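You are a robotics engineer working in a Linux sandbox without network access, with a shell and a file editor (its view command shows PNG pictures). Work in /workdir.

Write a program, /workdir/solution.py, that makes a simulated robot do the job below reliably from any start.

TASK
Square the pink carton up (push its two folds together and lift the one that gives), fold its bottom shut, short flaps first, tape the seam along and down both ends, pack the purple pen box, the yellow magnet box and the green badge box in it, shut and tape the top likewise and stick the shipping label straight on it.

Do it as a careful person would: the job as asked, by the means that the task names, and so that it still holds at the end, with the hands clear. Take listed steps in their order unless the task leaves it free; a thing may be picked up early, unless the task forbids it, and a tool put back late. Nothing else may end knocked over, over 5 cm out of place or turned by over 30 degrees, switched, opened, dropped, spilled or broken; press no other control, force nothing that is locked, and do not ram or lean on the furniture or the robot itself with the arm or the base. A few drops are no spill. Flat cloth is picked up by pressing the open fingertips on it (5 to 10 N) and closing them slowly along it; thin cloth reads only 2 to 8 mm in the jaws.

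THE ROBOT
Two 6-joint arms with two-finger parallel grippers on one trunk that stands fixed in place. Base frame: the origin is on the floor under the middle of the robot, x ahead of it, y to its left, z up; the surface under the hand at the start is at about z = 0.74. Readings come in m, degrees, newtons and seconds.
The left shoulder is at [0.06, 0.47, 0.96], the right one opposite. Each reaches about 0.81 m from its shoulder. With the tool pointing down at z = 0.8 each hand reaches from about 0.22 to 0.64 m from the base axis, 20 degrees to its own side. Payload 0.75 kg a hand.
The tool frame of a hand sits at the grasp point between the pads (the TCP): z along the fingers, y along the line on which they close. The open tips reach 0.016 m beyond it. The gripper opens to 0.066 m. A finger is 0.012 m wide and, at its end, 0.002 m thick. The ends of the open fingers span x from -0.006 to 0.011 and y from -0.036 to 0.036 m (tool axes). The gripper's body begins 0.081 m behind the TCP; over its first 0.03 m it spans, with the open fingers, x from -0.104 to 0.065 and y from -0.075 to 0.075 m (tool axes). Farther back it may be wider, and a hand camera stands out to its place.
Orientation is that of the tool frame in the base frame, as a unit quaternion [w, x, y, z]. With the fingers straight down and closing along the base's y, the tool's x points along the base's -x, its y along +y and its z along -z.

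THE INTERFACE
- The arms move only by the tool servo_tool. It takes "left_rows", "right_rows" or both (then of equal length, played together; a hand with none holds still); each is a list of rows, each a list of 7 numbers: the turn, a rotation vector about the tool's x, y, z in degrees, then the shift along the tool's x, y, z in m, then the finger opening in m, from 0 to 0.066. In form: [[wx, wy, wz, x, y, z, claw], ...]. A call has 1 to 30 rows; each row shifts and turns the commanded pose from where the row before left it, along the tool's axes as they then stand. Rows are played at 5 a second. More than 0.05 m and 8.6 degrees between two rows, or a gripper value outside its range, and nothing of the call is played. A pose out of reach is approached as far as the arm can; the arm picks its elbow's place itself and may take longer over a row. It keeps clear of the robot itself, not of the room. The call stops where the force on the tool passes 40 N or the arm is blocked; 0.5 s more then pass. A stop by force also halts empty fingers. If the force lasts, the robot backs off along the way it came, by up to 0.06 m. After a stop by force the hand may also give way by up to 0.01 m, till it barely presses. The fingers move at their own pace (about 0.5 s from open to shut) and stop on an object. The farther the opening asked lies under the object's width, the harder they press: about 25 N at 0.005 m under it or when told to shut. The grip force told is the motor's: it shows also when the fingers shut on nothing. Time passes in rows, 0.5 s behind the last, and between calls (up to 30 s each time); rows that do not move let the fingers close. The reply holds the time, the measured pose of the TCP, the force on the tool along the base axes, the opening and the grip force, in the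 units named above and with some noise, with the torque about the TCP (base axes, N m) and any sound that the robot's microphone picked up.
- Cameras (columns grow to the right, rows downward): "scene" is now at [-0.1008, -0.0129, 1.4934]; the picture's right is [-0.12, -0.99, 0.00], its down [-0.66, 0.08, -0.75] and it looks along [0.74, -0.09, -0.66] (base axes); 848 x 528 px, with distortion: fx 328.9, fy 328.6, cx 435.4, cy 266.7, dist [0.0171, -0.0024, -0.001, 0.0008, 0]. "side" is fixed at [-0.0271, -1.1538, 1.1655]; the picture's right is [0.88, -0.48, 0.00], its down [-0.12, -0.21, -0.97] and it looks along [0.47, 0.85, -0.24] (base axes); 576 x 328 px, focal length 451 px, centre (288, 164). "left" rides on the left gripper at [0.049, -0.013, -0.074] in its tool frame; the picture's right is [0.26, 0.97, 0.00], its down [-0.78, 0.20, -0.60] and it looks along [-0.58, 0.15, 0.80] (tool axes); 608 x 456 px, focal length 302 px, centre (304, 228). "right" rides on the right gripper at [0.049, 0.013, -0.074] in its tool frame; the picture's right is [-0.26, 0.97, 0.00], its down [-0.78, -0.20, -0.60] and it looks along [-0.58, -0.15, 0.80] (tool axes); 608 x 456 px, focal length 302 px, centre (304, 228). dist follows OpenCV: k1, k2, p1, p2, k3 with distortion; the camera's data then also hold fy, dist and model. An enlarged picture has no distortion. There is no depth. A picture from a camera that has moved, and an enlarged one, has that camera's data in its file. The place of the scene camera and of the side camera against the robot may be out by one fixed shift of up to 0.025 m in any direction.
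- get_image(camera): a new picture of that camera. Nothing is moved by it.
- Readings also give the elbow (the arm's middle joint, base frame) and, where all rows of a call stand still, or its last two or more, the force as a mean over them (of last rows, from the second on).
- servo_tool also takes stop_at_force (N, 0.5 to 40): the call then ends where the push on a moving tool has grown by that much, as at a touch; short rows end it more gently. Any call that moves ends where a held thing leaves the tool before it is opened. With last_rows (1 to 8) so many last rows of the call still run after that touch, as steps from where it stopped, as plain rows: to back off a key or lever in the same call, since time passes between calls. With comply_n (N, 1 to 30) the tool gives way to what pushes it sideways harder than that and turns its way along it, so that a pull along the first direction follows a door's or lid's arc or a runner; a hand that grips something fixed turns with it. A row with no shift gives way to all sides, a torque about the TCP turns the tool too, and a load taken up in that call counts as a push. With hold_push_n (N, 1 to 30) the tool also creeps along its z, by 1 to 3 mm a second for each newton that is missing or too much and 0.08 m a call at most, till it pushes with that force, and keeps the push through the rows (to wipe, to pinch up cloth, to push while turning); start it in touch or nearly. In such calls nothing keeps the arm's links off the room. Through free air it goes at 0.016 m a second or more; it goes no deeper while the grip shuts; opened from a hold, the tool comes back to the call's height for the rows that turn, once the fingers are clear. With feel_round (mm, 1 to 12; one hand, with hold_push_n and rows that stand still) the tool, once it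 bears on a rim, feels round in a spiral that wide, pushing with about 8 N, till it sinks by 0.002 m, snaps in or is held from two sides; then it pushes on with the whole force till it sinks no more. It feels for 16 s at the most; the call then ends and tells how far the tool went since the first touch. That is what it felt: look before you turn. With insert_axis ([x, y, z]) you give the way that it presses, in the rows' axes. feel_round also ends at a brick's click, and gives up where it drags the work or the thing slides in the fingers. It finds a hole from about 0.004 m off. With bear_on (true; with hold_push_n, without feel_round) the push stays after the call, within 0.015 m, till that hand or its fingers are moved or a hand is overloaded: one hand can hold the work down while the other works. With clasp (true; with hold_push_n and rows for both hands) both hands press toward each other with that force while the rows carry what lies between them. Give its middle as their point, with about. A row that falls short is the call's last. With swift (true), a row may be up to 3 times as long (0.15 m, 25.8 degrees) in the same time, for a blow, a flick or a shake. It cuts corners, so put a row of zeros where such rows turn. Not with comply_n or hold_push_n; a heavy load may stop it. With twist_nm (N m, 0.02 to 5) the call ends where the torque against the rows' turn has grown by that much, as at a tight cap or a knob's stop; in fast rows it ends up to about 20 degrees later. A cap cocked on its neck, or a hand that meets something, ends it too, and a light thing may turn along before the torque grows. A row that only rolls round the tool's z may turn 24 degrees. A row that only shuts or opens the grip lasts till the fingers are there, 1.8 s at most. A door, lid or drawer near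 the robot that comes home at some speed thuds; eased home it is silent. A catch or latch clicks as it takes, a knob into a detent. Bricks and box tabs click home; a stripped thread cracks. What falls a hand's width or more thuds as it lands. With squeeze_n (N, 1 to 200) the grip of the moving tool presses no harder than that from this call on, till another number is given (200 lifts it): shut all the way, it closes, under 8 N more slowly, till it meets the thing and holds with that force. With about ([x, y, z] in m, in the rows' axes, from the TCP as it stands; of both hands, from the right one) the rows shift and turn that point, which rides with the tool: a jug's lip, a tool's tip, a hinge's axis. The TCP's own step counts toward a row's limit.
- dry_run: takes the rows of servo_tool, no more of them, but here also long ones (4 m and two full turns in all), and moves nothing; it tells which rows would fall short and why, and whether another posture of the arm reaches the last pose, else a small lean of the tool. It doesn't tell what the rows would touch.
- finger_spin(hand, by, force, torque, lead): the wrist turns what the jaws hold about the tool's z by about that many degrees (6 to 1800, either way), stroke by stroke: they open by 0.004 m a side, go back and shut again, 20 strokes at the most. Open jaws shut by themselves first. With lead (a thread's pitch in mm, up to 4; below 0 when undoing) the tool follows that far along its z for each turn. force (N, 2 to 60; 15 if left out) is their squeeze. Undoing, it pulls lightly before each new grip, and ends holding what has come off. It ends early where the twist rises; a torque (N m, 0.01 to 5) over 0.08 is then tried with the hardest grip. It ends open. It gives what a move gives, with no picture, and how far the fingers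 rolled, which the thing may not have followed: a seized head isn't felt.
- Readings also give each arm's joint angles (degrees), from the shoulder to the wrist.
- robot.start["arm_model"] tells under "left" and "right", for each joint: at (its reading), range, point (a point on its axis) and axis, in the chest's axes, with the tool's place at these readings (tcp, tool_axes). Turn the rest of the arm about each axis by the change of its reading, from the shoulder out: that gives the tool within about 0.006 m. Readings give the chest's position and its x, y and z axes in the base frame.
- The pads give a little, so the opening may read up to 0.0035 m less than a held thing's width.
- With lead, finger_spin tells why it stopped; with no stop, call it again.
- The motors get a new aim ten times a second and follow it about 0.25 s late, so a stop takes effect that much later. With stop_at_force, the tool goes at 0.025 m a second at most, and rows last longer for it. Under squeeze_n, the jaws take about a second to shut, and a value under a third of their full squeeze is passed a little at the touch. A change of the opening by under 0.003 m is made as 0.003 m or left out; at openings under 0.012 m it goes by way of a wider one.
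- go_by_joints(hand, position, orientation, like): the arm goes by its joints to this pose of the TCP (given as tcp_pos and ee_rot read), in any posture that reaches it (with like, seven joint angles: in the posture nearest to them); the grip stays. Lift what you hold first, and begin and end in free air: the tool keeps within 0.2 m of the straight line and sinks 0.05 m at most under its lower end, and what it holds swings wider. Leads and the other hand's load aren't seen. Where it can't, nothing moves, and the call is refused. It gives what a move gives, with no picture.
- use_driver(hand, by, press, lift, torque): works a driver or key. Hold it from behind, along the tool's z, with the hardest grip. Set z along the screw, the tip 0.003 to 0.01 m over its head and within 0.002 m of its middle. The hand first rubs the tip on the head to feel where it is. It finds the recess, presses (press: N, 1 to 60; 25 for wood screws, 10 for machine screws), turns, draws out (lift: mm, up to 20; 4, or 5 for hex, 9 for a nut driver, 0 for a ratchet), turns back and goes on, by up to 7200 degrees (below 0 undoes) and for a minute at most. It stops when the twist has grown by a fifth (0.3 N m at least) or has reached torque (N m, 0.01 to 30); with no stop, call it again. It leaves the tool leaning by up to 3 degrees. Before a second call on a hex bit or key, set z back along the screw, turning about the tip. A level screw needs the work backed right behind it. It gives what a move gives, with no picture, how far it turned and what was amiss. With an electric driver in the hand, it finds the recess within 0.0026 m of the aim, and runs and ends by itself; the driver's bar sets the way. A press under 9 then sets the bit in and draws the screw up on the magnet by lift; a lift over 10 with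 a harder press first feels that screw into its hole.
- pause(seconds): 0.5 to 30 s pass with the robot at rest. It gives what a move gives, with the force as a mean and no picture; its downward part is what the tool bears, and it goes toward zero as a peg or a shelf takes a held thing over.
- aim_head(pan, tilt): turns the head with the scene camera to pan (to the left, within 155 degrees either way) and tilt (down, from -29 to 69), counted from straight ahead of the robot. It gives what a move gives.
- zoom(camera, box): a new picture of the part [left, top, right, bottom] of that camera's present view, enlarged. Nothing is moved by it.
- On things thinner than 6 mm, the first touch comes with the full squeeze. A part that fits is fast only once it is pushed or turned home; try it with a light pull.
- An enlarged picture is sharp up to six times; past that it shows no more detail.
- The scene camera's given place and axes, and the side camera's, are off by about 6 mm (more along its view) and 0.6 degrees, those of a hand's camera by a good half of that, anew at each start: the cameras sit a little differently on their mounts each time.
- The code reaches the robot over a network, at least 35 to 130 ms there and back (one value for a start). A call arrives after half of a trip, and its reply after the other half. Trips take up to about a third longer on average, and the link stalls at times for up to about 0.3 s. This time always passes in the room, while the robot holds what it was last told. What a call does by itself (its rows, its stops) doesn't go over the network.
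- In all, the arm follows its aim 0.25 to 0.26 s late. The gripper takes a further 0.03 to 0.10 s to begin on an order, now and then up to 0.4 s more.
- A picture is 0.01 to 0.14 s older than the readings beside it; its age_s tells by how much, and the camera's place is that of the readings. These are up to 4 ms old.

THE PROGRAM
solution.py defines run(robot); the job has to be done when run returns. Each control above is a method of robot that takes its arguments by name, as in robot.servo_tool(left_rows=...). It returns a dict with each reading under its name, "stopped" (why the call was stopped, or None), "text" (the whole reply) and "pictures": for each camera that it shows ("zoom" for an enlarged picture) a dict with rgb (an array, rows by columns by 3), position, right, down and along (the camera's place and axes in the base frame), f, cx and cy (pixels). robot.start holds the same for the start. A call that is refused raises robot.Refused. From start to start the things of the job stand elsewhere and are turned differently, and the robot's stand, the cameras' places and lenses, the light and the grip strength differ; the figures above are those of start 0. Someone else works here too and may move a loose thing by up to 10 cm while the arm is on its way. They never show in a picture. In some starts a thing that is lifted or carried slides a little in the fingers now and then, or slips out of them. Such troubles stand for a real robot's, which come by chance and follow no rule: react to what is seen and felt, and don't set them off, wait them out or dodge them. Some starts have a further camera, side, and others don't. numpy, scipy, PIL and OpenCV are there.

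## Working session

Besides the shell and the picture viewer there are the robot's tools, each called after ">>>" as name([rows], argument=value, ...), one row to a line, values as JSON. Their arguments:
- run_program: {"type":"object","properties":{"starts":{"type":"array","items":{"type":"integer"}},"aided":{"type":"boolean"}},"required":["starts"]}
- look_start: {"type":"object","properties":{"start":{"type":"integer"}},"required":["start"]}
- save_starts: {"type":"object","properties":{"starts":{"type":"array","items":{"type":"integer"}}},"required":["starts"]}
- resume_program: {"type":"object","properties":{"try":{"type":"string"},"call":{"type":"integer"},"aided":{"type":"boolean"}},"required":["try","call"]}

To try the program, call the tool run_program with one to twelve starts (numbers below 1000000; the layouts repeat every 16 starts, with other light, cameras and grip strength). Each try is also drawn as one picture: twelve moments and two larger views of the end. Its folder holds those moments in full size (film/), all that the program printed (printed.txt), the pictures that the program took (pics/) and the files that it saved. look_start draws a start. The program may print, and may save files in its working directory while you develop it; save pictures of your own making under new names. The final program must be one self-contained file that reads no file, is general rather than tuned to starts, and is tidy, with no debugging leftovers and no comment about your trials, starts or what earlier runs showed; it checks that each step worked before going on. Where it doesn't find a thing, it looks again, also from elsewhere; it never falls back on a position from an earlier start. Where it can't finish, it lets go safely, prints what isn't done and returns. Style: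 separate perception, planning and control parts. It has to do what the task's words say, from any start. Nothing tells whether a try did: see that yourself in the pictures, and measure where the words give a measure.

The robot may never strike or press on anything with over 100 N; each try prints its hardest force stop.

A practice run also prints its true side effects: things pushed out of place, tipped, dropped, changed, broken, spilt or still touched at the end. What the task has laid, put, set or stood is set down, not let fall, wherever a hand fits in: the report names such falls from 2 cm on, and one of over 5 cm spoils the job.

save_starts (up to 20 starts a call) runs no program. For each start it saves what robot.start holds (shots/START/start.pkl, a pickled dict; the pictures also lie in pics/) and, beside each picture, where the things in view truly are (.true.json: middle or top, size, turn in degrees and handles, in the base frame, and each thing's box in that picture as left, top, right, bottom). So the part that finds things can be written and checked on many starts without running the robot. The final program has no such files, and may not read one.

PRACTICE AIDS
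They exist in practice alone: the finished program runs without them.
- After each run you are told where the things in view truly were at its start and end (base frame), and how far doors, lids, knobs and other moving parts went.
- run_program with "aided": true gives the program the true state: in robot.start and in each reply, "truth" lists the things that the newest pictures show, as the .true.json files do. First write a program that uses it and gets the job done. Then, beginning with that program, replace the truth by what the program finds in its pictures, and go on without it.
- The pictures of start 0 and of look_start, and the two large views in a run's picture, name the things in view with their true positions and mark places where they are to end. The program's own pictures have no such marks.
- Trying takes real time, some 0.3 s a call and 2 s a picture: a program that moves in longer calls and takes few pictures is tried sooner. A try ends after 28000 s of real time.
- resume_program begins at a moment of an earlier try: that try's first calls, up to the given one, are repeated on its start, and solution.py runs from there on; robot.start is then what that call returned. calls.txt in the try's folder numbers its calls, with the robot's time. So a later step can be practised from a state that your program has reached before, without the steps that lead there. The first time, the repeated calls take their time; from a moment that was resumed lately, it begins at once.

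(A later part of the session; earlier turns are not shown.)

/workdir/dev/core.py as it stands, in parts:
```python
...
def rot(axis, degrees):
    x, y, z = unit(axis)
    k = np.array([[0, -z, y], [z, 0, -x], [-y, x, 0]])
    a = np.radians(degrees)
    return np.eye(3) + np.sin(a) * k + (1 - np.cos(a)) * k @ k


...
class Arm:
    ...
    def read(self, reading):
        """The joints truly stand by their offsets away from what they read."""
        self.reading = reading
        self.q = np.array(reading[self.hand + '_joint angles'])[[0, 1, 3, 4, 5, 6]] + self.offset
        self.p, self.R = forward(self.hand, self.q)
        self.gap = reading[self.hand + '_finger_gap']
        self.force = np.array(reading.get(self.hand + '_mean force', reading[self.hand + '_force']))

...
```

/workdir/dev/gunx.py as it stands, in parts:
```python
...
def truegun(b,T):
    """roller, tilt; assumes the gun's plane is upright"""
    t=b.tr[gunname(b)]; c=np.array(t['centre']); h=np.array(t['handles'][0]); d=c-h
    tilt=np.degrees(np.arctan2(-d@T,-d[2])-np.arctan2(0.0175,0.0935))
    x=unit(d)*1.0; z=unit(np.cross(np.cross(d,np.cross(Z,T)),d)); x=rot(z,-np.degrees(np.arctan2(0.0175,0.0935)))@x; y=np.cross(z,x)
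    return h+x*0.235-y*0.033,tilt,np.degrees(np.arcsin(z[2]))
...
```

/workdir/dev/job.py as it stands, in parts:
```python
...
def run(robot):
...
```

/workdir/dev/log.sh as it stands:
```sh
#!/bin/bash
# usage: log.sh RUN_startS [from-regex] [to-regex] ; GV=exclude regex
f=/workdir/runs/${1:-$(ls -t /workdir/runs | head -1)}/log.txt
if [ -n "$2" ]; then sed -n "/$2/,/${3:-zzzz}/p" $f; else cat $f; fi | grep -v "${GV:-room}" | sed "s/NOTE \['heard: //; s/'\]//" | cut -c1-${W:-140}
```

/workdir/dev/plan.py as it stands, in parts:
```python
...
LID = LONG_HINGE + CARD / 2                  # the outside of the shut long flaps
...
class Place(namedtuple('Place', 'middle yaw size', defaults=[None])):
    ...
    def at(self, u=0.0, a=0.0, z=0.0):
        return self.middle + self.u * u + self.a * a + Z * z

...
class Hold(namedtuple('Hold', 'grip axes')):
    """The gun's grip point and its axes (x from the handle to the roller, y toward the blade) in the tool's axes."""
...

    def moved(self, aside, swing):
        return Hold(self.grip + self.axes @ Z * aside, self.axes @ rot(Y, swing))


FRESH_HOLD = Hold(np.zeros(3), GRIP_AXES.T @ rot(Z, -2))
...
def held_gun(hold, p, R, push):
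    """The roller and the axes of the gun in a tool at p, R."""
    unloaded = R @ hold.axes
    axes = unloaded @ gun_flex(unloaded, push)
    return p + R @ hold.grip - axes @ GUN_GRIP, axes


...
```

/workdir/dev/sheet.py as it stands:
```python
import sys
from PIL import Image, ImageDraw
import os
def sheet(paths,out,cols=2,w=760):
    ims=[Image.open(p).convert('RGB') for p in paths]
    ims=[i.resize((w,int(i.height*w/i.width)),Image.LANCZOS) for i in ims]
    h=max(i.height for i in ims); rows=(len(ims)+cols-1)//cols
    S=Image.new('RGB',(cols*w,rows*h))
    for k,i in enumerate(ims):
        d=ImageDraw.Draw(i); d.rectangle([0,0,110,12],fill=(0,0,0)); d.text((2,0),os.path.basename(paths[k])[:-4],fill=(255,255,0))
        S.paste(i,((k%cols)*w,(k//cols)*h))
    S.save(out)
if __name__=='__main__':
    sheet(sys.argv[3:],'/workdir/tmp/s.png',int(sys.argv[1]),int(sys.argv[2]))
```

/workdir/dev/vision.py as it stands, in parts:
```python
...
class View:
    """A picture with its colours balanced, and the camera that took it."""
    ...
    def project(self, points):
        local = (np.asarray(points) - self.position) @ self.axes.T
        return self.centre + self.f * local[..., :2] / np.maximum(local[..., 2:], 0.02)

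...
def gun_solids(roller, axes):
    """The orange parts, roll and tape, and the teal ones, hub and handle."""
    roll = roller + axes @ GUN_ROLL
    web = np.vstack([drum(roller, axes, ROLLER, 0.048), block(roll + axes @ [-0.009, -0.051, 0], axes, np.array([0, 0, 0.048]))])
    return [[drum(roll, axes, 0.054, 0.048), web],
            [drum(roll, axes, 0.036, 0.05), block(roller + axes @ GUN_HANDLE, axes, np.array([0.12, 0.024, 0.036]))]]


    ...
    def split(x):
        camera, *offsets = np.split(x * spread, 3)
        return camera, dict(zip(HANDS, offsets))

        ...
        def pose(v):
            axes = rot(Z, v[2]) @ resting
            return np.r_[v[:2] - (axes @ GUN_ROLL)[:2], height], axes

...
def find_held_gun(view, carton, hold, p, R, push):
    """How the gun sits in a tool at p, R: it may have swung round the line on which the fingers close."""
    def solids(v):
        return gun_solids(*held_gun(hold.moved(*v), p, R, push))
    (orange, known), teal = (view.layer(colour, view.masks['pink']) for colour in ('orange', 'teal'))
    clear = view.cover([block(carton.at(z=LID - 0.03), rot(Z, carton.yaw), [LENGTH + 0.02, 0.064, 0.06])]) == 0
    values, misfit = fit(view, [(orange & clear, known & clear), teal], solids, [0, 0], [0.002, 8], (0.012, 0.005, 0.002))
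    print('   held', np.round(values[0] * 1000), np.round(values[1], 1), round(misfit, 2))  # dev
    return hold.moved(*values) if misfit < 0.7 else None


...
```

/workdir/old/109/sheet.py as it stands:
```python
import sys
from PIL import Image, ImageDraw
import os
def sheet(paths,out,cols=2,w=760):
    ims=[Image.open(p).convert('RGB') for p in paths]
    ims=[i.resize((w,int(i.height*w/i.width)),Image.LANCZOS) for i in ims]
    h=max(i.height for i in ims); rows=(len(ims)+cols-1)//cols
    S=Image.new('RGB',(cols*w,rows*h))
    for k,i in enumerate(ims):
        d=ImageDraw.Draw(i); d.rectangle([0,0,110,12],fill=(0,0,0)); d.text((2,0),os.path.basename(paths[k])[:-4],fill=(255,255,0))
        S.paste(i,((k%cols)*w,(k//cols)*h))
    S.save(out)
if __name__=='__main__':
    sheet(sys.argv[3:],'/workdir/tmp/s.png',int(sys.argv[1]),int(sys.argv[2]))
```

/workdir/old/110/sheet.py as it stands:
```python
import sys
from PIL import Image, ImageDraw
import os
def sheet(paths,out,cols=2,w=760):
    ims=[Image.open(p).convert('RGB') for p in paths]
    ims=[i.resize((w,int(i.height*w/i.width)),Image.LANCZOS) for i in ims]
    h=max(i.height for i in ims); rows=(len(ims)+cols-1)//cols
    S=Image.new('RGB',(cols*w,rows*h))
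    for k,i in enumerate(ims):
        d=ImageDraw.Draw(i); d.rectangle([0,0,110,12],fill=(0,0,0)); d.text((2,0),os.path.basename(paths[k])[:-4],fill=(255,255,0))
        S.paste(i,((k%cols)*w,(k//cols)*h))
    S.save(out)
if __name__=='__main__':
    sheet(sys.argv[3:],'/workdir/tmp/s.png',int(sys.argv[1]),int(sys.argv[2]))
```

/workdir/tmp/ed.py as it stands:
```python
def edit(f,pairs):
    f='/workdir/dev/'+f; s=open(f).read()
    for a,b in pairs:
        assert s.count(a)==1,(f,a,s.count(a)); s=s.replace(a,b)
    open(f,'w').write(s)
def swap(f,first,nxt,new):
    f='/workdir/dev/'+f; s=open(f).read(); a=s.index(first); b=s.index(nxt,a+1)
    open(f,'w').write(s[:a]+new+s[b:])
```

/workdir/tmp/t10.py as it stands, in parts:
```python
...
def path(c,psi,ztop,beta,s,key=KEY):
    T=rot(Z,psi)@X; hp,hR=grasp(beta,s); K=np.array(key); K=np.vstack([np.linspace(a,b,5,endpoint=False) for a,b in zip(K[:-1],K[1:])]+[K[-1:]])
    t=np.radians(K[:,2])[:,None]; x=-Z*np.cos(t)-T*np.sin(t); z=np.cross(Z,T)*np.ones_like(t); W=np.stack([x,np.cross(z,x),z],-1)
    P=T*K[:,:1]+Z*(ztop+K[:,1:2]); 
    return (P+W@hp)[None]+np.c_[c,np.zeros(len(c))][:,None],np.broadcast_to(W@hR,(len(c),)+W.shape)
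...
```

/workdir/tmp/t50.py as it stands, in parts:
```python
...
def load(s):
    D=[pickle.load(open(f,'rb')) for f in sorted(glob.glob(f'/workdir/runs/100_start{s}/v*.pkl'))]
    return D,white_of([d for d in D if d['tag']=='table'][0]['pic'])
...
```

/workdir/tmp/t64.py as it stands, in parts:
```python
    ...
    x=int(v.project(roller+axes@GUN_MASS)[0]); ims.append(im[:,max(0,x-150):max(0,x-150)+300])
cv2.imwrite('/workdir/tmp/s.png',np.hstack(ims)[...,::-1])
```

```bash
cd /workdir; GV='pressed\|gun misfit\|  true' W=170 dev/log.sh 111_start37 "MARK long call" "MARK seal" | sed 's/   roll //; s/ call [0-9]* / /' | head -40; echo; GV='pressed\|gun misfit\|  true\|tape' W=170 dev/log.sh 111_start37 "MARK work2" "Setback: the carton" | sed 's/   roll //; s/ call [0-9]* / /' | head -70
```

```text
MARK long t 331
   gun gripped   R [ 440 -536  749] miss [-1 -2  0] F [ 0 -1  4] gap 22.2 call 200
(0.162,-0.044,-15) miss [-5  6  3] track [ 0 -5  0] F [-4 -2 -3] gap 22 true [171  16 -48] tilt -10 roll -4 mv [ 2 -1]
   held -4.0 3.7 0.23
(0.162,-0.044,-15) miss [-6  6 -2] track [ 0 -5  0] F [ 0  0 -6] gap 22 true [173   2 -54] tilt -10 roll -1 mv [ 2 -1]
   NOTE rip, rip
(0.136,-0.011,-22,-5,2) miss [-13   3  -1] track [ 0 -5  0] F [-1 -2 -4] gap 22 true [136   2 -21] tilt -17 roll 0 mv [-1 -1]
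(0.134,0.03,-5,-1,-0.5) miss [-5  1 -1] track [ 0 -5  0] F [ 6  2 -3] gap 22 true [143  -1  23] tilt -0 roll -1 mv [ 2 -1]
(0.11399999999999999,0.028,9.0,-0.5,0,0.0) miss [-5  1  0] track [0 0 0] F [ 4  2 -4] gap 22 true [131   4  26] tilt 16 roll -1 mv [ 2 -1]
   held -1.0 0.3 0.18
(0.106,0.012,15.0,-0.5,6,0.0) miss [  6  -8 -11] track [0 0 0] F [ 5  2 -2] gap 22 true [131  -9   3] tilt 22 roll 1 mv [ 2 -1]
   NOTE rip
(0.11399999999999999,0.028,9.0,-0.5,0,0.0) miss [-5 -2  2] track [-10   0   0] F [-2 -2 -5] gap 22 true [120   0  29] tilt 16 roll -1 mv [ 2 -1]
   held -0.0 0.2 0.2
(0.106,0.012,15.0,-0.5,6,0.0) miss [ 1 -4 -3] track [-10   0   0] F [3 1 1] gap 22 true [115  -3  10] tilt 22 roll 0 mv [ 2 -1]
   bear ('right',) 3
   bear ('right',) 0
   NOTE rip
(0.068,0.012,20.757575757575758,0,6) miss [ 6 -5 -3] track [-10   0  -3] F [2 3 0] gap 22 true [84 -4 10] tilt 28 roll 0 mv [ 2 -1]
   bear ('right',) 3
   bear ('right',) -1
   NOTE rip
(0.03,0.012,26.85714285714286,0,6) miss [ 3 -3  0] track [-10   0  -6] F [2 2 0] gap 22 true [40 -5 10] tilt 33 roll 0 mv [ 2 -1]
   bear ('right',) 1
   NOTE rip
(-0.01,0.012,34.285714285714285,0,6) miss [ 5 -3 -1] track [-10   0  -6] F [ 2  2 -1] gap 22 true [-2 -3 10] tilt 40 roll 0 mv [ 2 -1]
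   bear ('right',) 1
   NOTE rip
(-0.05,0.012,43.333333333333336,0,6) miss [ 0 -2  0] track [-10   0  -6] F [ 0  1 -1] gap 22 true [-49  -1  10] tilt 47 roll -0 mv [ 2 -1]
   bear ('right',) 0
   NOTE rip, rip
(-0.09,0.012,54.0,0,6) miss [ 5 -2  0] track [-10   0  -6] F [1 0 2] gap 22 true [-86  -2  11] tilt 58 roll 0 mv [2 0]
   bear ('right',) 0
   NOTE rip
(-0.11,0.012,55,0,6) miss [ 5 -1  0] track [-10   0  -6] F [ 2 -2  2] gap 22 true [-108    0    9] tilt 58 roll 0 mv [2 0]
(-0.122,0.012,55,0,6) miss [4 0 0] track [-10   0  -6] F [ 2 -1  1] gap 22 true [-120    3   10] tilt 58 roll -0 mv [2 0]
(-0.134,0.012,55,0,6) miss [ -1  -6 -12] track [-10   0  -6] F [ 2 -3 -5] gap 22 true [-140   -2   -5] tilt 55 roll 0 mv [2 0]
(-0.137,-0.032,56) miss [-4  5  6] track [-17   0  -6] F [ 0  1 -2] gap 22 true [-136    7   -9] tilt 66 roll -0 mv [2 0]
   NOTE rip
(-0.136,-0.032,56,3,1) miss [-1  3  3] track [-17   0  -6] F [-4  0 -3] gap 23 true [-135    5  -18] tilt 64 roll -0 mv [2 0]

MARK work2 t 715
   bear ('left',) 5
   bear ('left',) 0
   first flap    L [316 -46 841] miss [-2  0  1] F [ 1  1 14] gap 14.0 call 412
   first flap    R [ 362 -128  848] miss [-2 -1  0] F [-3 -2 15] gap 39.8 call 412
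     carton [0.052] [ 395. -108.] [-22.  90. -15.  90.  85.  85.]
   second flap   L [403 -77 851] miss [2 2 2] F [ 0  0 10] gap 40.2 call 415
   second flap   R [ 362 -127  848] miss [-2 -1  0] F [-2 -4 18] gap 39.8 call 415
     carton [0.023] [ 395. -109.] [-22.  90.  89.  90.  85.  85.]
   straddle      L [324 -79 851] miss [-1  1  0] F [ 0  1 14] gap 65.9 call 422
     carton [0.044] [ 393. -109.] [-23.  90.  90.  90.  85.  84.]
MARK long2 t 763
   gun gripped   R [ 433 -531  749] miss [ 0 -2  0] F [ 0 -1  3] gap 22.6 call 430
(0.162,-0.044,-15) miss [-5  1  5] track [ 5 -5  0] F [-4 -2 -3] gap 22 true [176  28 -45] tilt -9 roll -8 mv [ 3 -1]
   held -4.0 7.5 0.28
(0.162,-0.044,-15) miss [-5  2 -3] track [ 5 -5  0] F [-1  1 -6] gap 22 true [176  -2 -54] tilt -10 roll -1 mv [ 3 -1]
   NOTE rip
(0.136,-0.011,-22,-5,2) miss [-16   5   3] track [ 5 -5  0] F [ 0 -1 -2] gap 23 true [134   8 -16] tilt -17 roll -0 mv [ 3 -1]
   NOTE rip
(0.134,0.03,-5,-1,-0.5) miss [-8  4  1] track [ 5 -5  0] F [ 4  2 -4] gap 22 true [145   2  24] tilt -0 roll -0 mv [ 3 -1]
(0.11399999999999999,0.028,9.0,-0.5,0,0.0) miss [-5  4  1] track [5 0 0] F [ 3  3 -4] gap 22 true [136   9  28] tilt 16 roll -1 mv [ 3 -1]
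   held -2.0 0.0 0.23
(0.106,0.012,15.0,-0.5,6,0.0) miss [ 0 -6 -8] track [5 0 0] F [ 4  2 -4] gap 22 true [130  -6   4] tilt 21 roll 1 mv [ 3 -1]
(0.11399999999999999,0.028,9.0,-0.5,0,0) miss [-5  3  6] track [5 0 0] F [-2 -1 -5] gap 22 true [133   5  33] tilt 16 roll -1 mv [ 3 -1]
   held -1.0 -0.1 0.23
(0.106,0.012,15.0,-0.5,8,0) miss [  2  -9 -11] track [5 0 0] F [ 5  2 -2] gap 22 true [131  -7   2] tilt 21 roll 1 mv [ 3 -1]
(0.11399999999999999,0.028,9.0,-0.5,0,-0.01) miss [-6  0  2] track [5 0 0] F [-2 -2 -5] gap 22 true [134 -11  28] tilt 16 roll -0 mv [ 3 -1]
   held 0.0 0.4 0.21
(0.106,0.012,15.0,-0.5,8,-0.01) miss [  2  -9 -10] track [5 0 0] F [ 5  2 -4] gap 22 true [131 -17   2] tilt 21 roll 1 mv [ 3 -1]
(0.11399999999999999,0.028,9.0,-0.5,0,0.01) miss [-5 -1  4] track [5 0 0] F [-3 -2 -4] gap 22 true [134  10  31] tilt 16 roll -1 mv [ 3 -1]
   held -0.0 -0.6 0.25
(0.106,0.012,15.0,-0.5,8,0.01) miss [  2  -8 -10] track [5 0 0] F [ 5  2 -2] gap 22 true [132   3   3] tilt 22 roll 1 mv [ 3 -1]
(0.11399999999999999,0.028,9.0,-0.5,0,0) miss [-5  2  4] track [5 0 0] F [-2 -2 -5] gap 22 true [136   5  30] tilt 16 roll -2 mv [ 3 -1]
   held 0.0 0.7 0.22
(0.106,0.012,15.0,-0.5,8,0) miss [  2  -8 -10] track [5 0 0] F [ 5  3 -3] gap 22 true [130  -9   2] tilt 21 roll 2 mv [ 3 -1]
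   bear ('right',) 10
   bear ('right',) 8
   bear ('right',) 10
   NOTE rip, rip
(0.068,0.012,20.757575757575758,0,6) miss [ 20 -16  -9] track [  3   0 -28] F [ 9  1 -6] gap 23 true [137 -11 -14] tilt 35 roll 1 mv [ 1 -3]
   bear ('right',) 9
   bear ('right',) 3
   bear ('right',) 0
(0.03,0.012,26.85714285714286,0,6) miss [ 16 -14  -8] track [  3   0 -40] F [ 8  2 -5] gap 25 true [135  -9 -11] tilt 45 roll 1 mv [-27  -3]
(0.038,0.028,20.85714285714286,-0.5,0,0) miss [ 5 -1  4] track [  3   0 -40] F [ 1  1 -5] gap 23 true [127   4   6] tilt 37 roll -1 mv [-27  -3]
   held 3.0 0.7 0.74
   NOTE rip, rip
(0.03,0.012,26.85714285714286,-0.5,8,0) miss [14 -9 -5] track [  3   0 -40] F [6 0 0] gap 25 true [135  -5 -10] tilt 45 roll 1 mv [-28  -4]
   bear ('right',) 4
   bear ('right',) 0
(-0.01,0.012,34.285714285714285,0,6) miss [ 19 -13  -6] track [  3   0 -44] F [ 7  2 -5] gap 25 true [135 -18  -7] tilt 53 roll 2 mv [-62   0]
(-0.002,0.028,28.285714285714285,-0.5,0,0) miss [3 2 9] track [  3   0 -44] F [ 1  0 -3] gap 23 true [119  -6  11] tilt 44 roll 1 mv [-62   0]
   held 1.0 1.5 0.88
   NOTE rip
(-0.01,0.012,34.285714285714285,-0.5,8,0) miss [-3  8 11] track [  3   0 -44] F [-1  1  7] gap 26 true [109   1  10] tilt 54 roll 0 mv [-62   0]
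   bear ('right',) -11
   bear ('right',) -2
   NOTE rip, rip
(-0.05,0.012,43.333333333333336,0,6) miss [-2 -3 -2] track [  4   0 -34] F [1 1 0] gap 25 true [64 -8 10] tilt 60 roll 1 mv [-62   0]
   bear ('right',) 2
   NOTE rip
(-0.09,0.012,54.0,0,6) miss [-2 -1 -1] track [  4   0 -34] F [ 2 -1 -1] gap 25 true [14 -5 11] tilt 67 roll 0 mv [-62   0]
   bear ('right',) 1
(-0.11,0.012,55,0,6) miss [-2 -1 -1] track [  4   0 -34] F [ 1 -3  0] gap 25 true [-7 -4 11] tilt 68 roll 0 mv [-62   0]
(-0.122,0.012,55,0,6) miss [-2  0  0] track [  4   0 -34] F [ 2 -1  1] gap 25 true [-19  -4  11] tilt 68 roll 0 mv [-62   0]
(-0.134,0.012,55,0,6) miss [-1 -1 -1] track [  4   0 -34] F [ 2 -2  0] gap 25 true [-31  -4  10] tilt 68 roll 0 mv [-62   0]
(-0.146,0.012,55,0,6) miss [ 0 -1 -1] track [  4   0 -34] F [ 1 -3  1] gap 25 true [-43  -5  10] tilt 68 roll 0 mv [-62   0]
   NOTE snap, rip
(-0.158,0.012,55,0,6) miss [-2 -2  0] track [  4   0 -34] F [ 2 -1  0] gap 25 true [-56  -3  10] tilt 68 roll 0 mv [-62   0]
(-0.17,0.012,55,0,6) miss [-2 -1  1] track [  4   0 -34] F [ 2 -2  1] gap 24 true [-67  -1  11] tilt 68 roll 0 mv [-62   0]
```

```bash
cd /workdir; GV='pressed\|gun misfit\|tape' W=200 dev/log.sh 111_start37 "Setback: the roller" "Setback: the carton" | head -14; echo; grep -n "MARK\|Setback\|label" runs/111_start34/log.txt | cut -c1-150; GV='pressed\|gun misfit\|  true\|bear' W=170 dev/log.sh 111_start34 "MARK long call" "MARK work2" | sed 's/   roll //; s/ call [0-9]* / /' | grep -v "^(-\?0.0[0-9]*,0.012" | head -48
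```

```text
Setback: the roller does not find the near edge
     true setback call 524 [338 -86 792] hd 150 e [ 0.01  0.   -1.  ] th 90 ft:90 lt:96
   call 527   carton [0.024] [332. -83.] [-30.  90.  94.  90.  85.  84.]
     true  [338 -86 792] hd 150 e [ 0.01  0.   -1.  ] th 90 ft:90 lt:96
   call 530   carton [0.023] [332. -84.] [-30.  90.  96.  89.  85.  84.]
     true  [338 -86 792] hd 150 e [ 0.01  0.   -1.  ] th 90 ft:90 lt:96
   call 540   carton [0.022] [336. -82.] [-23.  90.  97.  89.  85.  84.]
     true  [341 -84 792] hd 157 e [ 0.01  0.   -1.  ] th 90 ft:90 lt:96
   call 550   carton [0.021] [335. -82.] [-22.  90.  97.  89.  85.  84.]
     true  [341 -85 792] hd 158 e [ 0.01  0.   -1.  ] th 90 ft:90 lt:96
   call 560   carton [0.021] [336. -82.] [-22.  90.  97.  89.  85.  84.]
     true  [341 -85 792] hd 158 e [ 0.01  0.   -1.  ] th 90 ft:90 lt:96
   call 570   carton [0.021] [334. -83.] [-22.  90.  97.  89.  85.  84.]
     true  [340 -85 792] hd 157 e [ 0.01  0.   -1.  ] th 90 ft:90 lt:96

3:   front 0.4 label Place(middle=array([0.618, 0.123, 0.815]), yaw=-7.293194248177841, size=None) gun Place(middle=array([ 0.629, -0.545,  0.769]), y
4:MARK survey call 48 t 52
11:MARK clear_table call 94 t 117
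34:MARK stand_up call 160 t 223
51:MARK short call 188 t 298
58:MARK work call 201 t 323
70:MARK long call 218 t 363
143:Setback: the tape does not take on the near end
153:MARK work2 call 335 t 517
165:MARK long2 call 352 t 557
186:Setback: the roller does not find the top
196:MARK work3 call 404 t 639
208:MARK long3 call 421 t 679
230:Setback: the roller does not find the top
240:MARK work4 call 473 t 759
252:MARK long4 call 490 t 798
312:MARK seal call 574 t 925
333:MARK turn_over call 608 t 991
341:MARK purple call 626 t 1018
349:MARK yellow call 644 t 1046
357:MARK green call 662 t 1073
375:MARK short2 call 689 t 1146
382:MARK work5 call 702 t 1171
396:MARK long5 call 720 t 1218
461:MARK seal2 call 814 t 1356
464:   label on carton None Place(middle=array([ 0.393, -0.1  ,  0.793]), yaw=-20.489747046766027, size=(0.248, 0.17800000000000002))
465:   label pinched L [574 126 818] miss [ 1 -2  3] F [-7  4  6] gap 1.1 call 824
466:   label over    L [ 351 -129  925] miss [-4 -2 -2] F [-1  1  1] gap 0.2 call 828
473:   label on carton Place(middle=array([ 0.379, -0.138,  0.847]), yaw=-23.113872335053046, size=None) Place(middle=array([ 0.411, -0.106,  0.793]),
474:MARK stick_label call 857 t 1422
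476:MARK tidy_gun call 858 t 1422
MARK long t 363
   gun gripped   R [ 424 -542  747] miss [-1 -1 -2] F [ 1 -1  2] gap 22.1 call 225
(0.162,-0.044,-15) miss [-2  2 -1] track [ 0 -5  0] F [-4 -3 -4] gap 22 true [171  27 -42] tilt -11 roll -9 mv [8 6]
   held 0.0 7.6 0.28
(0.162,-0.044,-15) miss [-3  3 -5] track [ 0 -5  0] F [ 0 -1 -6] gap 22 true [170   7 -48] tilt -12 roll -2 mv [8 6]
   NOTE rip, rip
(0.136,-0.011,-22,-5,2) miss [-10   2   0] track [ 0 -5  0] F [ 0 -2 -4] gap 22 true [134  12 -13] tilt -20 roll -3 mv [1 5]
(0.134,0.03,-5,-1,-0.5) miss [-4  2 -3] track [ 0 -5  0] F [ 4  3 -4] gap 22 true [143   9  29] tilt -1 roll -4 mv [8 6]
(0.11399999999999999,0.028,9.0,-0.5,0,0.0) miss [-2  0 -4] track [0 0 0] F [ 3  3 -4] gap 22 true [129  11  31] tilt 14 roll -3 mv [8 6]
   held 2.0 2.8 0.2
(0.106,0.012,15.0,-0.5,6,0.0) miss [  5  -6 -10] track [0 0 0] F [ 4  2 -1] gap 22 true [125  -1  11] tilt 20 roll -0 mv [8 6]
(0.11399999999999999,0.028,9.0,-0.5,0,0) miss [-2 -1  0] track [0 0 0] F [-2 -2 -4] gap 22 true [129   3  35] tilt 15 roll -1 mv [8 6]
   held 0.0 0.7 0.2
(0.106,0.012,15.0,-0.5,8,0) miss [ 10  -9 -15] track [0 0 0] F [ 5  3 -1] gap 22 true [131  -6   6] tilt 21 roll 1 mv [8 6]
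(0.11399999999999999,0.028,9.0,-0.5,0,-0.01) miss [-3  0  0] track [0 0 0] F [-2 -1 -5] gap 22 true [129  -6  35] tilt 15 roll -1 mv [8 6]
   held 0.0 0.2 0.19
(0.106,0.012,15.0,-0.5,8,-0.01) miss [  6  -9 -14] track [0 0 0] F [ 4  3 -1] gap 22 true [125 -19   6] tilt 20 roll 1 mv [8 8]
(0.11399999999999999,0.028,9.0,-0.5,0,0.01) miss [-3 -1  1] track [0 0 0] F [-3 -2 -5] gap 22 true [126  10  36] tilt 14 roll -0 mv [8 8]
   held -0.0 -0.1 0.23
(0.106,0.012,15.0,-0.5,8,0.01) miss [  9  -9 -15] track [0 0 0] F [ 4  1 -4] gap 22 true [129   4   6] tilt 21 roll 1 mv [8 8]
(0.11399999999999999,0.028,9.0,-0.5,0,0) miss [-2  0  1] track [0 0 0] F [-2 -1 -6] gap 22 true [130   3  36] tilt 15 roll -1 mv [8 7]
   held -0.0 0.4 0.21
(0.106,0.012,15.0,-0.5,8,0) miss [  9  -9 -15] track [0 0 0] F [ 5  2 -3] gap 22 true [127  -8   5] tilt 20 roll 1 mv [8 7]
   NOTE rip
   NOTE rip
   NOTE rip
(0.07600000000000001,0.028,14.757575757575758,-0.5,0,0) miss [10 -3  3] track [ -2   0 -31] F [ 1 -1 -4] gap 23 true [130   4   8] tilt 28 roll -2 mv [0 
   held 1.0 0.9 0.3
   NOTE rip
(0.038,0.028,20.85714285714286,-0.5,0,0) miss [3 2 4] track [ -3   0 -41] F [ 0 -1 -1] gap 24 true [86 11 10] tilt 36 roll -2 mv [4 2]
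   held 3.0 0.2 0.59
   NOTE rip
   NOTE rip
   NOTE rip
   NOTE rip, rip
   NOTE rip
(-0.11,0.012,55,0,6) miss [5 1 0] track [ -2   0 -38] F [ 1 -1  1] gap 25 true [-83   7  11] tilt 67 roll -0 mv [4 4]
(-0.122,0.012,55,0,6) miss [5 1 0] track [ -2   0 -38] F [ 1 -3  2] gap 25 true [-95   6  11] tilt 67 roll -0 mv [4 4]
   NOTE rip
(-0.134,0.012,55,0,6) miss [4 1 1] track [ -2   0 -38] F [ 2 -2  2] gap 25 true [-108    5   11] tilt 67 roll -0 mv [4 4]
(-0.146,0.012,55,0,6) miss [-5 -3 -9] track [ -2   0 -38] F [ 0  0 -2] gap 23 true [-173   -4  -50] tilt 46 roll 0 mv [4 4]
(-0.137,-0.032,56) miss [1 3 5] track [-21   0 -38] F [ 0  0 -3] gap 23 true [-159    4  -62] tilt 56 roll -1 mv [4 4]
(-0.136,-0.032,56,3,1) miss [13  0  3] track [-21   0 -38] F [ 0  0 -3] gap 23 true [-139   -1  -58] tilt 59 roll 0 mv [4 4]
(-0.136,-0.032,56,3,1) miss [12  0  3] track [-16   0 -39] F [-3  1 -3] gap 23 true [-136    1  -60] tilt 59 roll -0 mv [4 4]
(-0.136,-0.032,56,3,1) miss [7 2 2] track [-11   0 -41] F [-3  1 -3] gap 23 true [-136    1  -62] tilt 59 roll -0 mv [4 4]
(-0.136,-0.032,56,3,1) miss [4 4 3] track [ -7   0 -42] F [-5  1 -3] gap 23 true [-137    2  -63] tilt 58 roll -0 mv [4 4]
(-0.136,-0.032,56,3,1) miss [0 4 2] track [ -2   0 -44] F [-6  1 -4] gap 23 true [-136    0  -66] tilt 58 roll 0 mv [4 4]
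(-0.136,-0.032,56,3,1) miss [-2  4  2] track [  3   0 -46] F [-6  1 -4] gap 24 true [-136   -4  -74] tilt 56 roll 0 mv [4 4]
```

```bash
cd /workdir; cat dev/gunx.py dev/cart.py; python - <<'E'
import sys; sys.path.insert(0,'/workdir/tmp')
from ed import *
edit('plan.py',[('''    def moved(self, aside, swing):
        return Hold(self.grip + self.axes @ Z * aside, self.axes @ rot(Y, swing))''','''    def moved(self, aside, swing, nod, creep):
        return Hold(self.grip + self.axes @ [creep, 0, aside], self.axes @ rot(Y, swing) @ rot(Z, nod))''')])
edit('vision.py',[("solids, [0, 0], [0.002, 8], (0.012, 0.005, 0.002))","solids, [0, 0, 0, 0], [0.002, 8, 4, 0.004], (0.012, 0.005, 0.002))"),
("print('   held', np.round(values[0] * 1000), np.round(values[1], 1), round(misfit, 2))","print('   held', np.round(values * [1000, 1, 1, 1000]), round(misfit, 2))")])
E
cat > tmp/t82.py <<'E'
import sys; sys.path.insert(0,'/workdir/dev')
import pickle,re,types,io,contextlib
from job import *
import run,cart,gunx,vision
mm=run.mm
for r in sys.argv[1:]:
    L=open(f'runs/{r}/log.txt').read().split('\n'); nl=0
    for i,l in enumerate(L):
        if l.startswith('MARK long'):
            j=pickle.load(open(f'runs/{r}/'+l.split()[1]+'.pkl','rb'))['job']; c=j.carton; hold=FRESH_HOLD; nl=0; print(r,l)
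        if l.startswith('   held') and nl<3:
            nl+=1
            prev=next(x for x in L[i::-1] if x.startswith('   roll')); n=int(re.search(r'call (\d+)',prev).group(1))+2
            d=pickle.load(open(f'runs/{r}/v{n:03d}.pkl','rb')); v=View(d['pic'],d['white'],d['cam']); p,R=d['arms']['right'][:2]
            Bm=np.array([c.u,c.a,Z]); push=np.zeros(3) if nl==1 else -0.5*c.u
            o=io.StringIO()
            with contextlib.redirect_stdout(o): new=find_held_gun(v,c,hold,p,R,push)
            hold=new or hold; ro,ax=held_gun(hold,p,R,push)
            b=types.SimpleNamespace(tr=d['truth'],pos=lambda h:p,ori=lambda h:R)
            cc,_,_=cart.pose(d['truth']); P,tl,rl=gunx.truegun(b,-c.u)
            est=Bm@(ro-c.at(z=LID)); tru=Bm@(P-cc-Z*LID)
            print(n,o.getvalue().strip(),'est',mm(est),'tilt %.0f'%np.degrees(np.arctan2(ax[:,0]@c.u,-ax[2,0])),'true',mm(tru),'%.0f'%tl,'err',mm(tru-est),'abs',mm(Bm@(P-ro)))
E
python tmp/t82.py 111_start37 111_start34
```

```text
from bot import *
from geo import *
def gunname(b): return [n for n in b.tr if 'gun' in n][0]
def inhand(b):
    t=b.tr[gunname(b)]; R=b.ori('right'); p=b.pos('right')
    c=R.T@(t['centre']-p); h=R.T@(t['handles'][0]-p)
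    d=c-h; x=unit(d+Y*0.0175); y=unit(-Y+x*x[1]); G=np.column_stack([x,y,np.cross(x,y)])
    return h+G@[0.235,-0.033,0],G
def truegun(b,T):
    """roller, tilt; assumes the gun's plane is upright"""
    t=b.tr[gunname(b)]; c=np.array(t['centre']); h=np.array(t['handles'][0]); d=c-h
    tilt=np.degrees(np.arctan2(-d@T,-d[2])-np.arctan2(0.0175,0.0935))
    x=unit(d)*1.0; z=unit(np.cross(np.cross(d,np.cross(Z,T)),d)); x=rot(z,-np.degrees(np.arctan2(0.0175,0.0935)))@x; y=np.cross(z,x)
    return h+x*0.235-y*0.033,tilt,np.degrees(np.arcsin(z[2]))
def handfor(gp,gR,P,T,tilt):
    """hand pose with roller at P, travel T, handle leaning forward by tilt"""
    x=-Z*np.cos(np.radians(tilt))-T*np.sin(np.radians(tilt)); z=np.cross(Z,T); W=np.column_stack([x,np.cross(z,x),z])
    R=W@gR.T; return P-R@gp,R
def roller(b,gp): return b.pos('right')+b.ori('right')@gp
def grasp(beta,xg=-0.2,depth=0.004):
    b=np.radians(beta); z=np.array([np.cos(b),0,-np.sin(b)]); x=np.array([np.sin(b),0,np.cos(b)])
    return np.array([xg,0.033,0])+z*depth,frame(z,x=x)
from bot import *
from geo import *
def model(th):
    t=np.radians(th); d=np.array([np.cos(t),np.sin(t),0]); n=np.array([-np.sin(t),np.cos(t),0])
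    W={'front':-0.085*d-0.002*Y,'back':0.085*d+0.002*Y,'left':-0.12*X+0.002*n,'right':0.12*X-0.002*n}
    m={}
    for k,p in W.items():
        m['pink carton' if k=='front' else f'pink carton {k} wall']=('centre',p)
        e=0.0515 if k in('front','back') else 0.0465
        m[f'pink carton {k} top flap']=('pivot',p-Z*e); m[f'pink carton {k} bottom flap']=('pivot',p+Z*e)
    return m
def pose(tr):
    """centre, axes (u, front->back, toward the BOTTOM flaps), theta"""
    th=[t['now'] if 'back' not in n else 180-t['now'] for n,t in tr.items() if n.startswith('pink') and n.endswith('wall')]
    th=th[0] if th else 90
    m=model(th); A=np.array([v[1] for n,v in m.items() if n in tr]); B=np.array([tr[n][v[0]] for n,v in m.items() if n in tr])
    R=Rot.align_vectors(B-B.mean(0),A-A.mean(0))[0].as_matrix(); c=B.mean(0)-R@A.mean(0)
    return c,R,th
def look(b,tag='',c=(0.44,-0.1,0.87),half=0.24,cam='scene'):
    b.zoom(cam,np.array(c),half)
    try:
        c,R,th=pose(b.tr)
        print(tag,'C',c,'hd %.0f'%np.degrees(np.arctan2(R[1,0],R[0,0])),'e',R[:,2],'th %.1f'%th,' '.join(''.join(w[0] for w in n.split()[2:4])+':%.0f'%t['now'] for n,t in sorted(b.tr.items()) if n.endswith('flap') and abs(t['now'])>2))
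        return c,R,th
    except Exception as e: print(tag,'no pose',e)
111_start37 MARK long call 193 t 331
205 held [-4.  4.  1.  5.] 0.21 est [158  18 -46] tilt -15 true [171  16 -48] -10 err [14 -2 -1] abs [16 -3 -2]
215 held [-1.  1.  5.  4.] 0.16 est [129   5  20] tilt 14 true [131   4  26] 16 err [2 0 6] abs [ 4 -1  6]
220 held [ 0.  0.  3. -0.] 0.14 est [127   1  23] tilt 16 true [122   1  29] 16 err [-6  0  6] abs [-4 -1  6]
111_start37 MARK long2 call 423 t 763
435 held [-5.  8.  1.  4.] 0.26 est [165  28 -43] tilt -14 true [176  28 -45] -9 err [10  0 -1] abs [13 -1 -3]
445 held [-2.  0.  4.  6.] 0.19 est [133   8  20] tilt 13 true [136   9  28] 16 err [3 0 8] abs [6 0 7]
450 held [-1. -0. -0.  3.] 0.18 est [133   6  23] tilt 14 true [133   5  33] 16 err [ 1 -1 11] abs [ 4 -1  9]
111_start34 MARK long call 218 t 363
230 held [ 1.  8. -1.  2.] 0.27 est [158  23 -45] tilt -16 true [171  27 -42] -11 err [13  3  3] abs [21  9  3]
240 held [1. 3. 3. 1.] 0.19 est [120   9  21] tilt 11 true [129  11  31] 14 err [10  2 10] abs [17  8 10]
245 held [ 0.  1.  1. -0.] 0.19 est [122   2  25] tilt 12 true [129   3  35] 15 err [ 7  0 11] abs [15  6 11]
111_start34 MARK long2 call 352 t 557
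364 held [-0.  7.  1.  4.] 0.25 est [163  24 -43] tilt -14 true [174  25 -37] -10 err [10  1  6] abs [19 11  6]
374 held [1. 1. 3. 0.] 0.22 est [125   6  22] tilt 12 true [135  -1  33] 14 err [ 9 -7 11] abs [12  8 11]
379 held [ 0.  0.  1. -1.] 0.21 est [117   3  29] tilt 13 true [122  -3  39] 14 err [ 5 -6 10] abs [ 8  9 10]
111_start34 MARK long3 call 421 t 679
433 held [1. 7. 0. 2.] 0.28 est [160  24 -43] tilt -15 true [172  27 -39] -11 err [12  2  4] abs [20 11  4]
443 held [1. 4. 2. 1.] 0.16 est [120  13  20] tilt 10 true [137  12  25] 14 err [17 -1  6] abs [18  9 10]
448 held [ 0.  1.  3. -1.] 0.21 est [119   1  26] tilt 14 true [120  -2  35] 14 err [ 1 -3  9] abs [8 7 9]
111_start34 MARK long4 call 490 t 798
502 held [0. 8. 1. 3.] 0.28 est [165  27 -45] tilt -14 true [175  29 -41] -10 err [10  2  4] abs [18  9  4]
512 held [1. 2. 2. 1.] 0.16 est [123  10  19] tilt 11 true [133   6  28] 14 err [11 -4 10] abs [15  8 10]
517 held [ 0.  0.  2. -1.] 0.16 est [118   0  27] tilt 14 true [120  -3  34] 14 err [ 2 -3  8] abs [6 9 7]
111_start34 MARK long5 call 720 t 1218
732 held [-0.  7.  1.  3.] 0.25 est [168  22 -41] tilt -14 true [177  24 -37] -10 err [9 3 4] abs [18  9  3]
742 held [0. 1. 2. 2.] 0.16 est [128   0  22] tilt 12 true [133   3  34] 15 err [ 5  3 11] abs [14  9 10]
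747 held [0. 0. 1. 0.] 0.15 est [124  -1  26] tilt 14 true [124   0  37] 15 err [ 0  1 11] abs [8 7 9]
```

```bash
cd /workdir; grep -H "roll (0.162" runs/*/log.txt | grep true | awk -F: '{k=$1; if(c[k]++<1) print}' | sed 's/log.txt:   roll//; s/runs.//; s/F \[[^]]*\]//' | cut -c1-170; grep -H "calibration" runs/1{03,05,08,09,11}*/log.txt | sed "s/.*runs.//; s/log.txt.*'right'//" | cut -c1-120; python - <<'E'
import pickle
from PIL import Image
import sys; sys.path.insert(0,'/workdir/dev')
from job import *
out=[]
for r,m,ns in (('111_start37','long',(205,215)),('111_start34','long',(230,240))):
  c=pickle.load(open(f'runs/{r}/{m}.pkl','rb'))['job'].carton; hold=FRESH_HOLD
  for n in ns:
    d=pickle.load(open(f'runs/{r}/v{n}.pkl','rb')); v=View(d['pic'],d['white'],d['cam']); p,R=d['arms']['right'][:2]
    hold=find_held_gun(v,c,hold,p,R,np.zeros(3)); im=d['pic']['rgb'].copy(); im=np.uint8(np.clip(im*1.4,0,255))
    for layer,col in zip(gun_solids(*held_gun(hold,p,R,np.zeros(3))),((255,255,0),(0,0,255))):
        for s in layer: cv2.polylines(im,[cv2.convexHull(np.int32(v.project(s)))],True,col,1)
    h,w=im.shape[:2]; Image.fromarray(im[:,w//4:3*w//4]).save(f'tmp/g{n}.png')
E
python dev/sheet.py 4 420 tmp/g205.png tmp/g215.png tmp/g230.png tmp/g240.png
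```

```text
101_start32/ (0.162,-0.045,-15) miss [-4  1  3] track [0 0 0]  gap 22 call 219 true [148  13 -40] tilt -17 roll -4 mv [12  1]
103_start32/ (0.162,-0.047,-15) miss [-1  4  5] track [0 0 0]  gap 22 call 217 true [151  19 -43] tilt -16 roll -5 mv [14  0]
105_start32/ (0.162,-0.04,-15) miss [-5  4  5] track [0 0 0]  gap 22 call 478 true [152  10 -30] tilt -16 roll -3 mv [12  1]
110_start37/ (0.162,-0.044,-15) miss [-3  3  1] track [ 0 -5  0]  gap 22 call 228 true [108 153  81] tilt -10 roll -5 mv [  67 -138]
111_start34/ (0.162,-0.044,-15) miss [-2  2 -1] track [ 0 -5  0]  gap 22 call 228 true [171  27 -42] tilt -11 roll -9 mv [8 6]
111_start37/ (0.162,-0.044,-15) miss [-5  6  3] track [ 0 -5  0]  gap 22 call 203 true [171  16 -48] tilt -10 roll -4 mv [ 2 -1]
108_start33/: array([-0.405,  0.039,  0.409,  1.652, -0.399,  0.   ])}
108_start36/: array([-0.57 ,  0.018,  0.329,  1.449, -0.406,  0.   ])}
109_start34/: array([-1.892,  0.095,  0.213,  2.521,  2.739,  0.   ])}
109_start37/: array([ 2.348,  0.304,  0.302, -5.22 , -1.987,  0.   ])}
111_start34/: array([-1.929,  0.108,  0.266,  2.559,  2.662,  0.   ])}
111_start37/: array([ 2.388,  0.371,  0.226, -5.275, -1.987,  0.   ])}
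   held [-4.  4.  1.  5.] 0.21
   held [-1.  1.  5.  4.] 0.15
   held [ 1.  8. -1.  2.] 0.27
   held [1. 3. 3. 2.] 0.19
```

View /workdir/tmp/s.png

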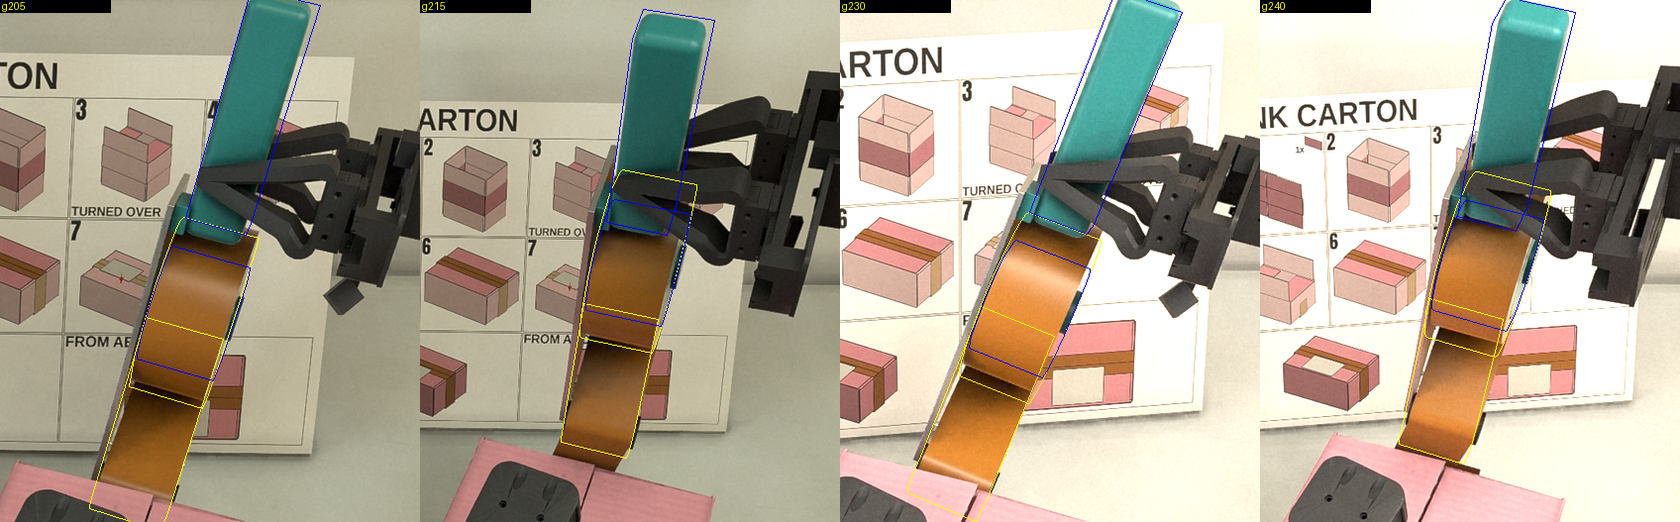

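```bash
cd /workdir; python - <<'E'
import sys; sys.path.insert(0,'/workdir/tmp')
from ed import *
edit('plan.py',[('''    def moved(self, aside, swing, nod, creep):
        return Hold(self.grip + self.axes @ [creep, 0, aside],''','''    def moved(self, aside, swing, nod):
        return Hold(self.grip + self.axes @ Z * aside,''')])
edit('vision.py',[("solids, [0, 0, 0, 0], [0.002, 8, 4, 0.004],","solids, [0, 0, 0], [0.002, 8, 5],"),("[1000, 1, 1, 1000]","[1000, 1, 1]")])
E
python tmp/t82.py 111_start37 111_start34 | cut -c1-130 | head -17
sed -i 's/np.array(\[0.12, 0.024, 0.036\]))\]\]/np.array([0.114, 0.021, 0.035]))]]/' dev/vision.py; python tmp/t82.py 111_start37 111_start34 | cut -c1-130 | head -17
```

```text
111_start37 MARK long call 193 t 331
205 held [-4.  4.  1.] 0.22 est [159  18 -42] tilt -15 true [171  16 -48] -10 err [12 -1 -6] abs [14 -3 -6]
215 held [-1.  0.  2.] 0.18 est [117   3  28] tilt 11 true [131   4  26] 16 err [14  2 -2] abs [15  0 -2]
220 held [0. 1. 4.] 0.17 est [122   1  31] tilt 15 true [122   1  29] 16 err [ 0  0 -2] abs [ 2 -1 -2]
111_start37 MARK long2 call 423 t 763
435 held [-4.  8.  7.] 0.25 est [184  29 -46] tilt -9 true [176  28 -45] -9 err [-8 -1  1] abs [-5 -2  0]
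445 held [-2.  1. -1.] 0.24 est [133   9  30] tilt 14 true [136   9  28] 16 err [ 3  0 -2] abs [ 6 -1 -3]
450 held [-1. -0. -1.] 0.24 est [130   6  35] tilt 14 true [133   5  33] 16 err [ 3 -1 -2] abs [ 6 -1 -3]
111_start34 MARK long call 218 t 363
230 held [1. 8. 1.] 0.27 est [163  24 -45] tilt -15 true [171  27 -42] -11 err [8 3 3] abs [17  9  2]
240 held [1. 3. 3.] 0.2 est [123   9  25] tilt 12 true [129  11  31] 14 err [6 2 6] abs [14  8  6]
245 held [ 0.  1. -1.] 0.2 est [121   2  28] tilt 11 true [129   3  35] 15 err [8 1 7] abs [16  7  7]
111_start34 MARK long2 call 352 t 557
364 held [-0.  7. -1.] 0.26 est [159  22 -38] tilt -16 true [174  25 -37] -10 err [15  2  0] abs [23 13  0]
374 held [1. 1. 4.] 0.22 est [122   5  26] tilt 11 true [135  -1  33] 14 err [13 -6  7] abs [15  9  7]
379 held [0. 1. 1.] 0.21 est [117   2  32] tilt 13 true [122  -3  39] 14 err [ 6 -6  7] abs [ 8 10  7]
111_start34 MARK long3 call 421 t 679
111_start37 MARK long call 193 t 331
205 held [-4.  4.  0.] 0.23 est [158  17 -41] tilt -15 true [171  16 -48] -10 err [14 -1 -7] abs [16 -3 -7]
215 held [-1.  0.  3.] 0.18 est [122   4  28] tilt 12 true [131   4  26] 16 err [ 9  1 -3] abs [11  0 -3]
220 held [0. 0. 4.] 0.15 est [124   0  32] tilt 16 true [122   1  29] 16 err [-2  1 -2] abs [ 0  0 -3]
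111_start37 MARK long2 call 423 t 763
435 held [-5.  8.  9.] 0.24 est [191  29 -48] tilt -6 true [176  28 -45] -9 err [-15  -2   3] abs [-12  -2   2]
445 held [-2.  0. -3.] 0.22 est [135   9  30] tilt 14 true [136   9  28] 16 err [ 1  0 -2] abs [ 4 -1 -3]
450 held [-1. -0. -2.] 0.21 est [129   5  35] tilt 13 true [133   5  33] 16 err [ 5  0 -2] abs [ 8 -1 -3]
111_start34 MARK long call 218 t 363
230 held [ 1.  8. -0.] 0.28 est [160  23 -43] tilt -15 true [171  27 -42] -11 err [12  3  1] abs [20  9  1]
240 held [1. 3. 3.] 0.18 est [121   9  25] tilt 11 true [129  11  31] 14 err [8 2 6] abs [16  8  6]
245 held [-0.  1. -0.] 0.19 est [120   3  28] tilt 11 true [129   3  35] 15 err [9 0 7] abs [17  6  7]
111_start34 MARK long2 call 352 t 557
364 held [-0.  7. -1.] 0.27 est [160  23 -38] tilt -15 true [174  25 -37] -10 err [14  2  1] abs [22 12  1]
374 held [1. 1. 4.] 0.22 est [123   6  26] tilt 12 true [135  -1  33] 14 err [12 -7  7] abs [14  8  7]
379 held [0. 0. 1.] 0.21 est [115   3  32] tilt 13 true [122  -3  39] 14 err [ 8 -6  8] abs [10  9  7]
111_start34 MARK long3 call 421 t 679
```

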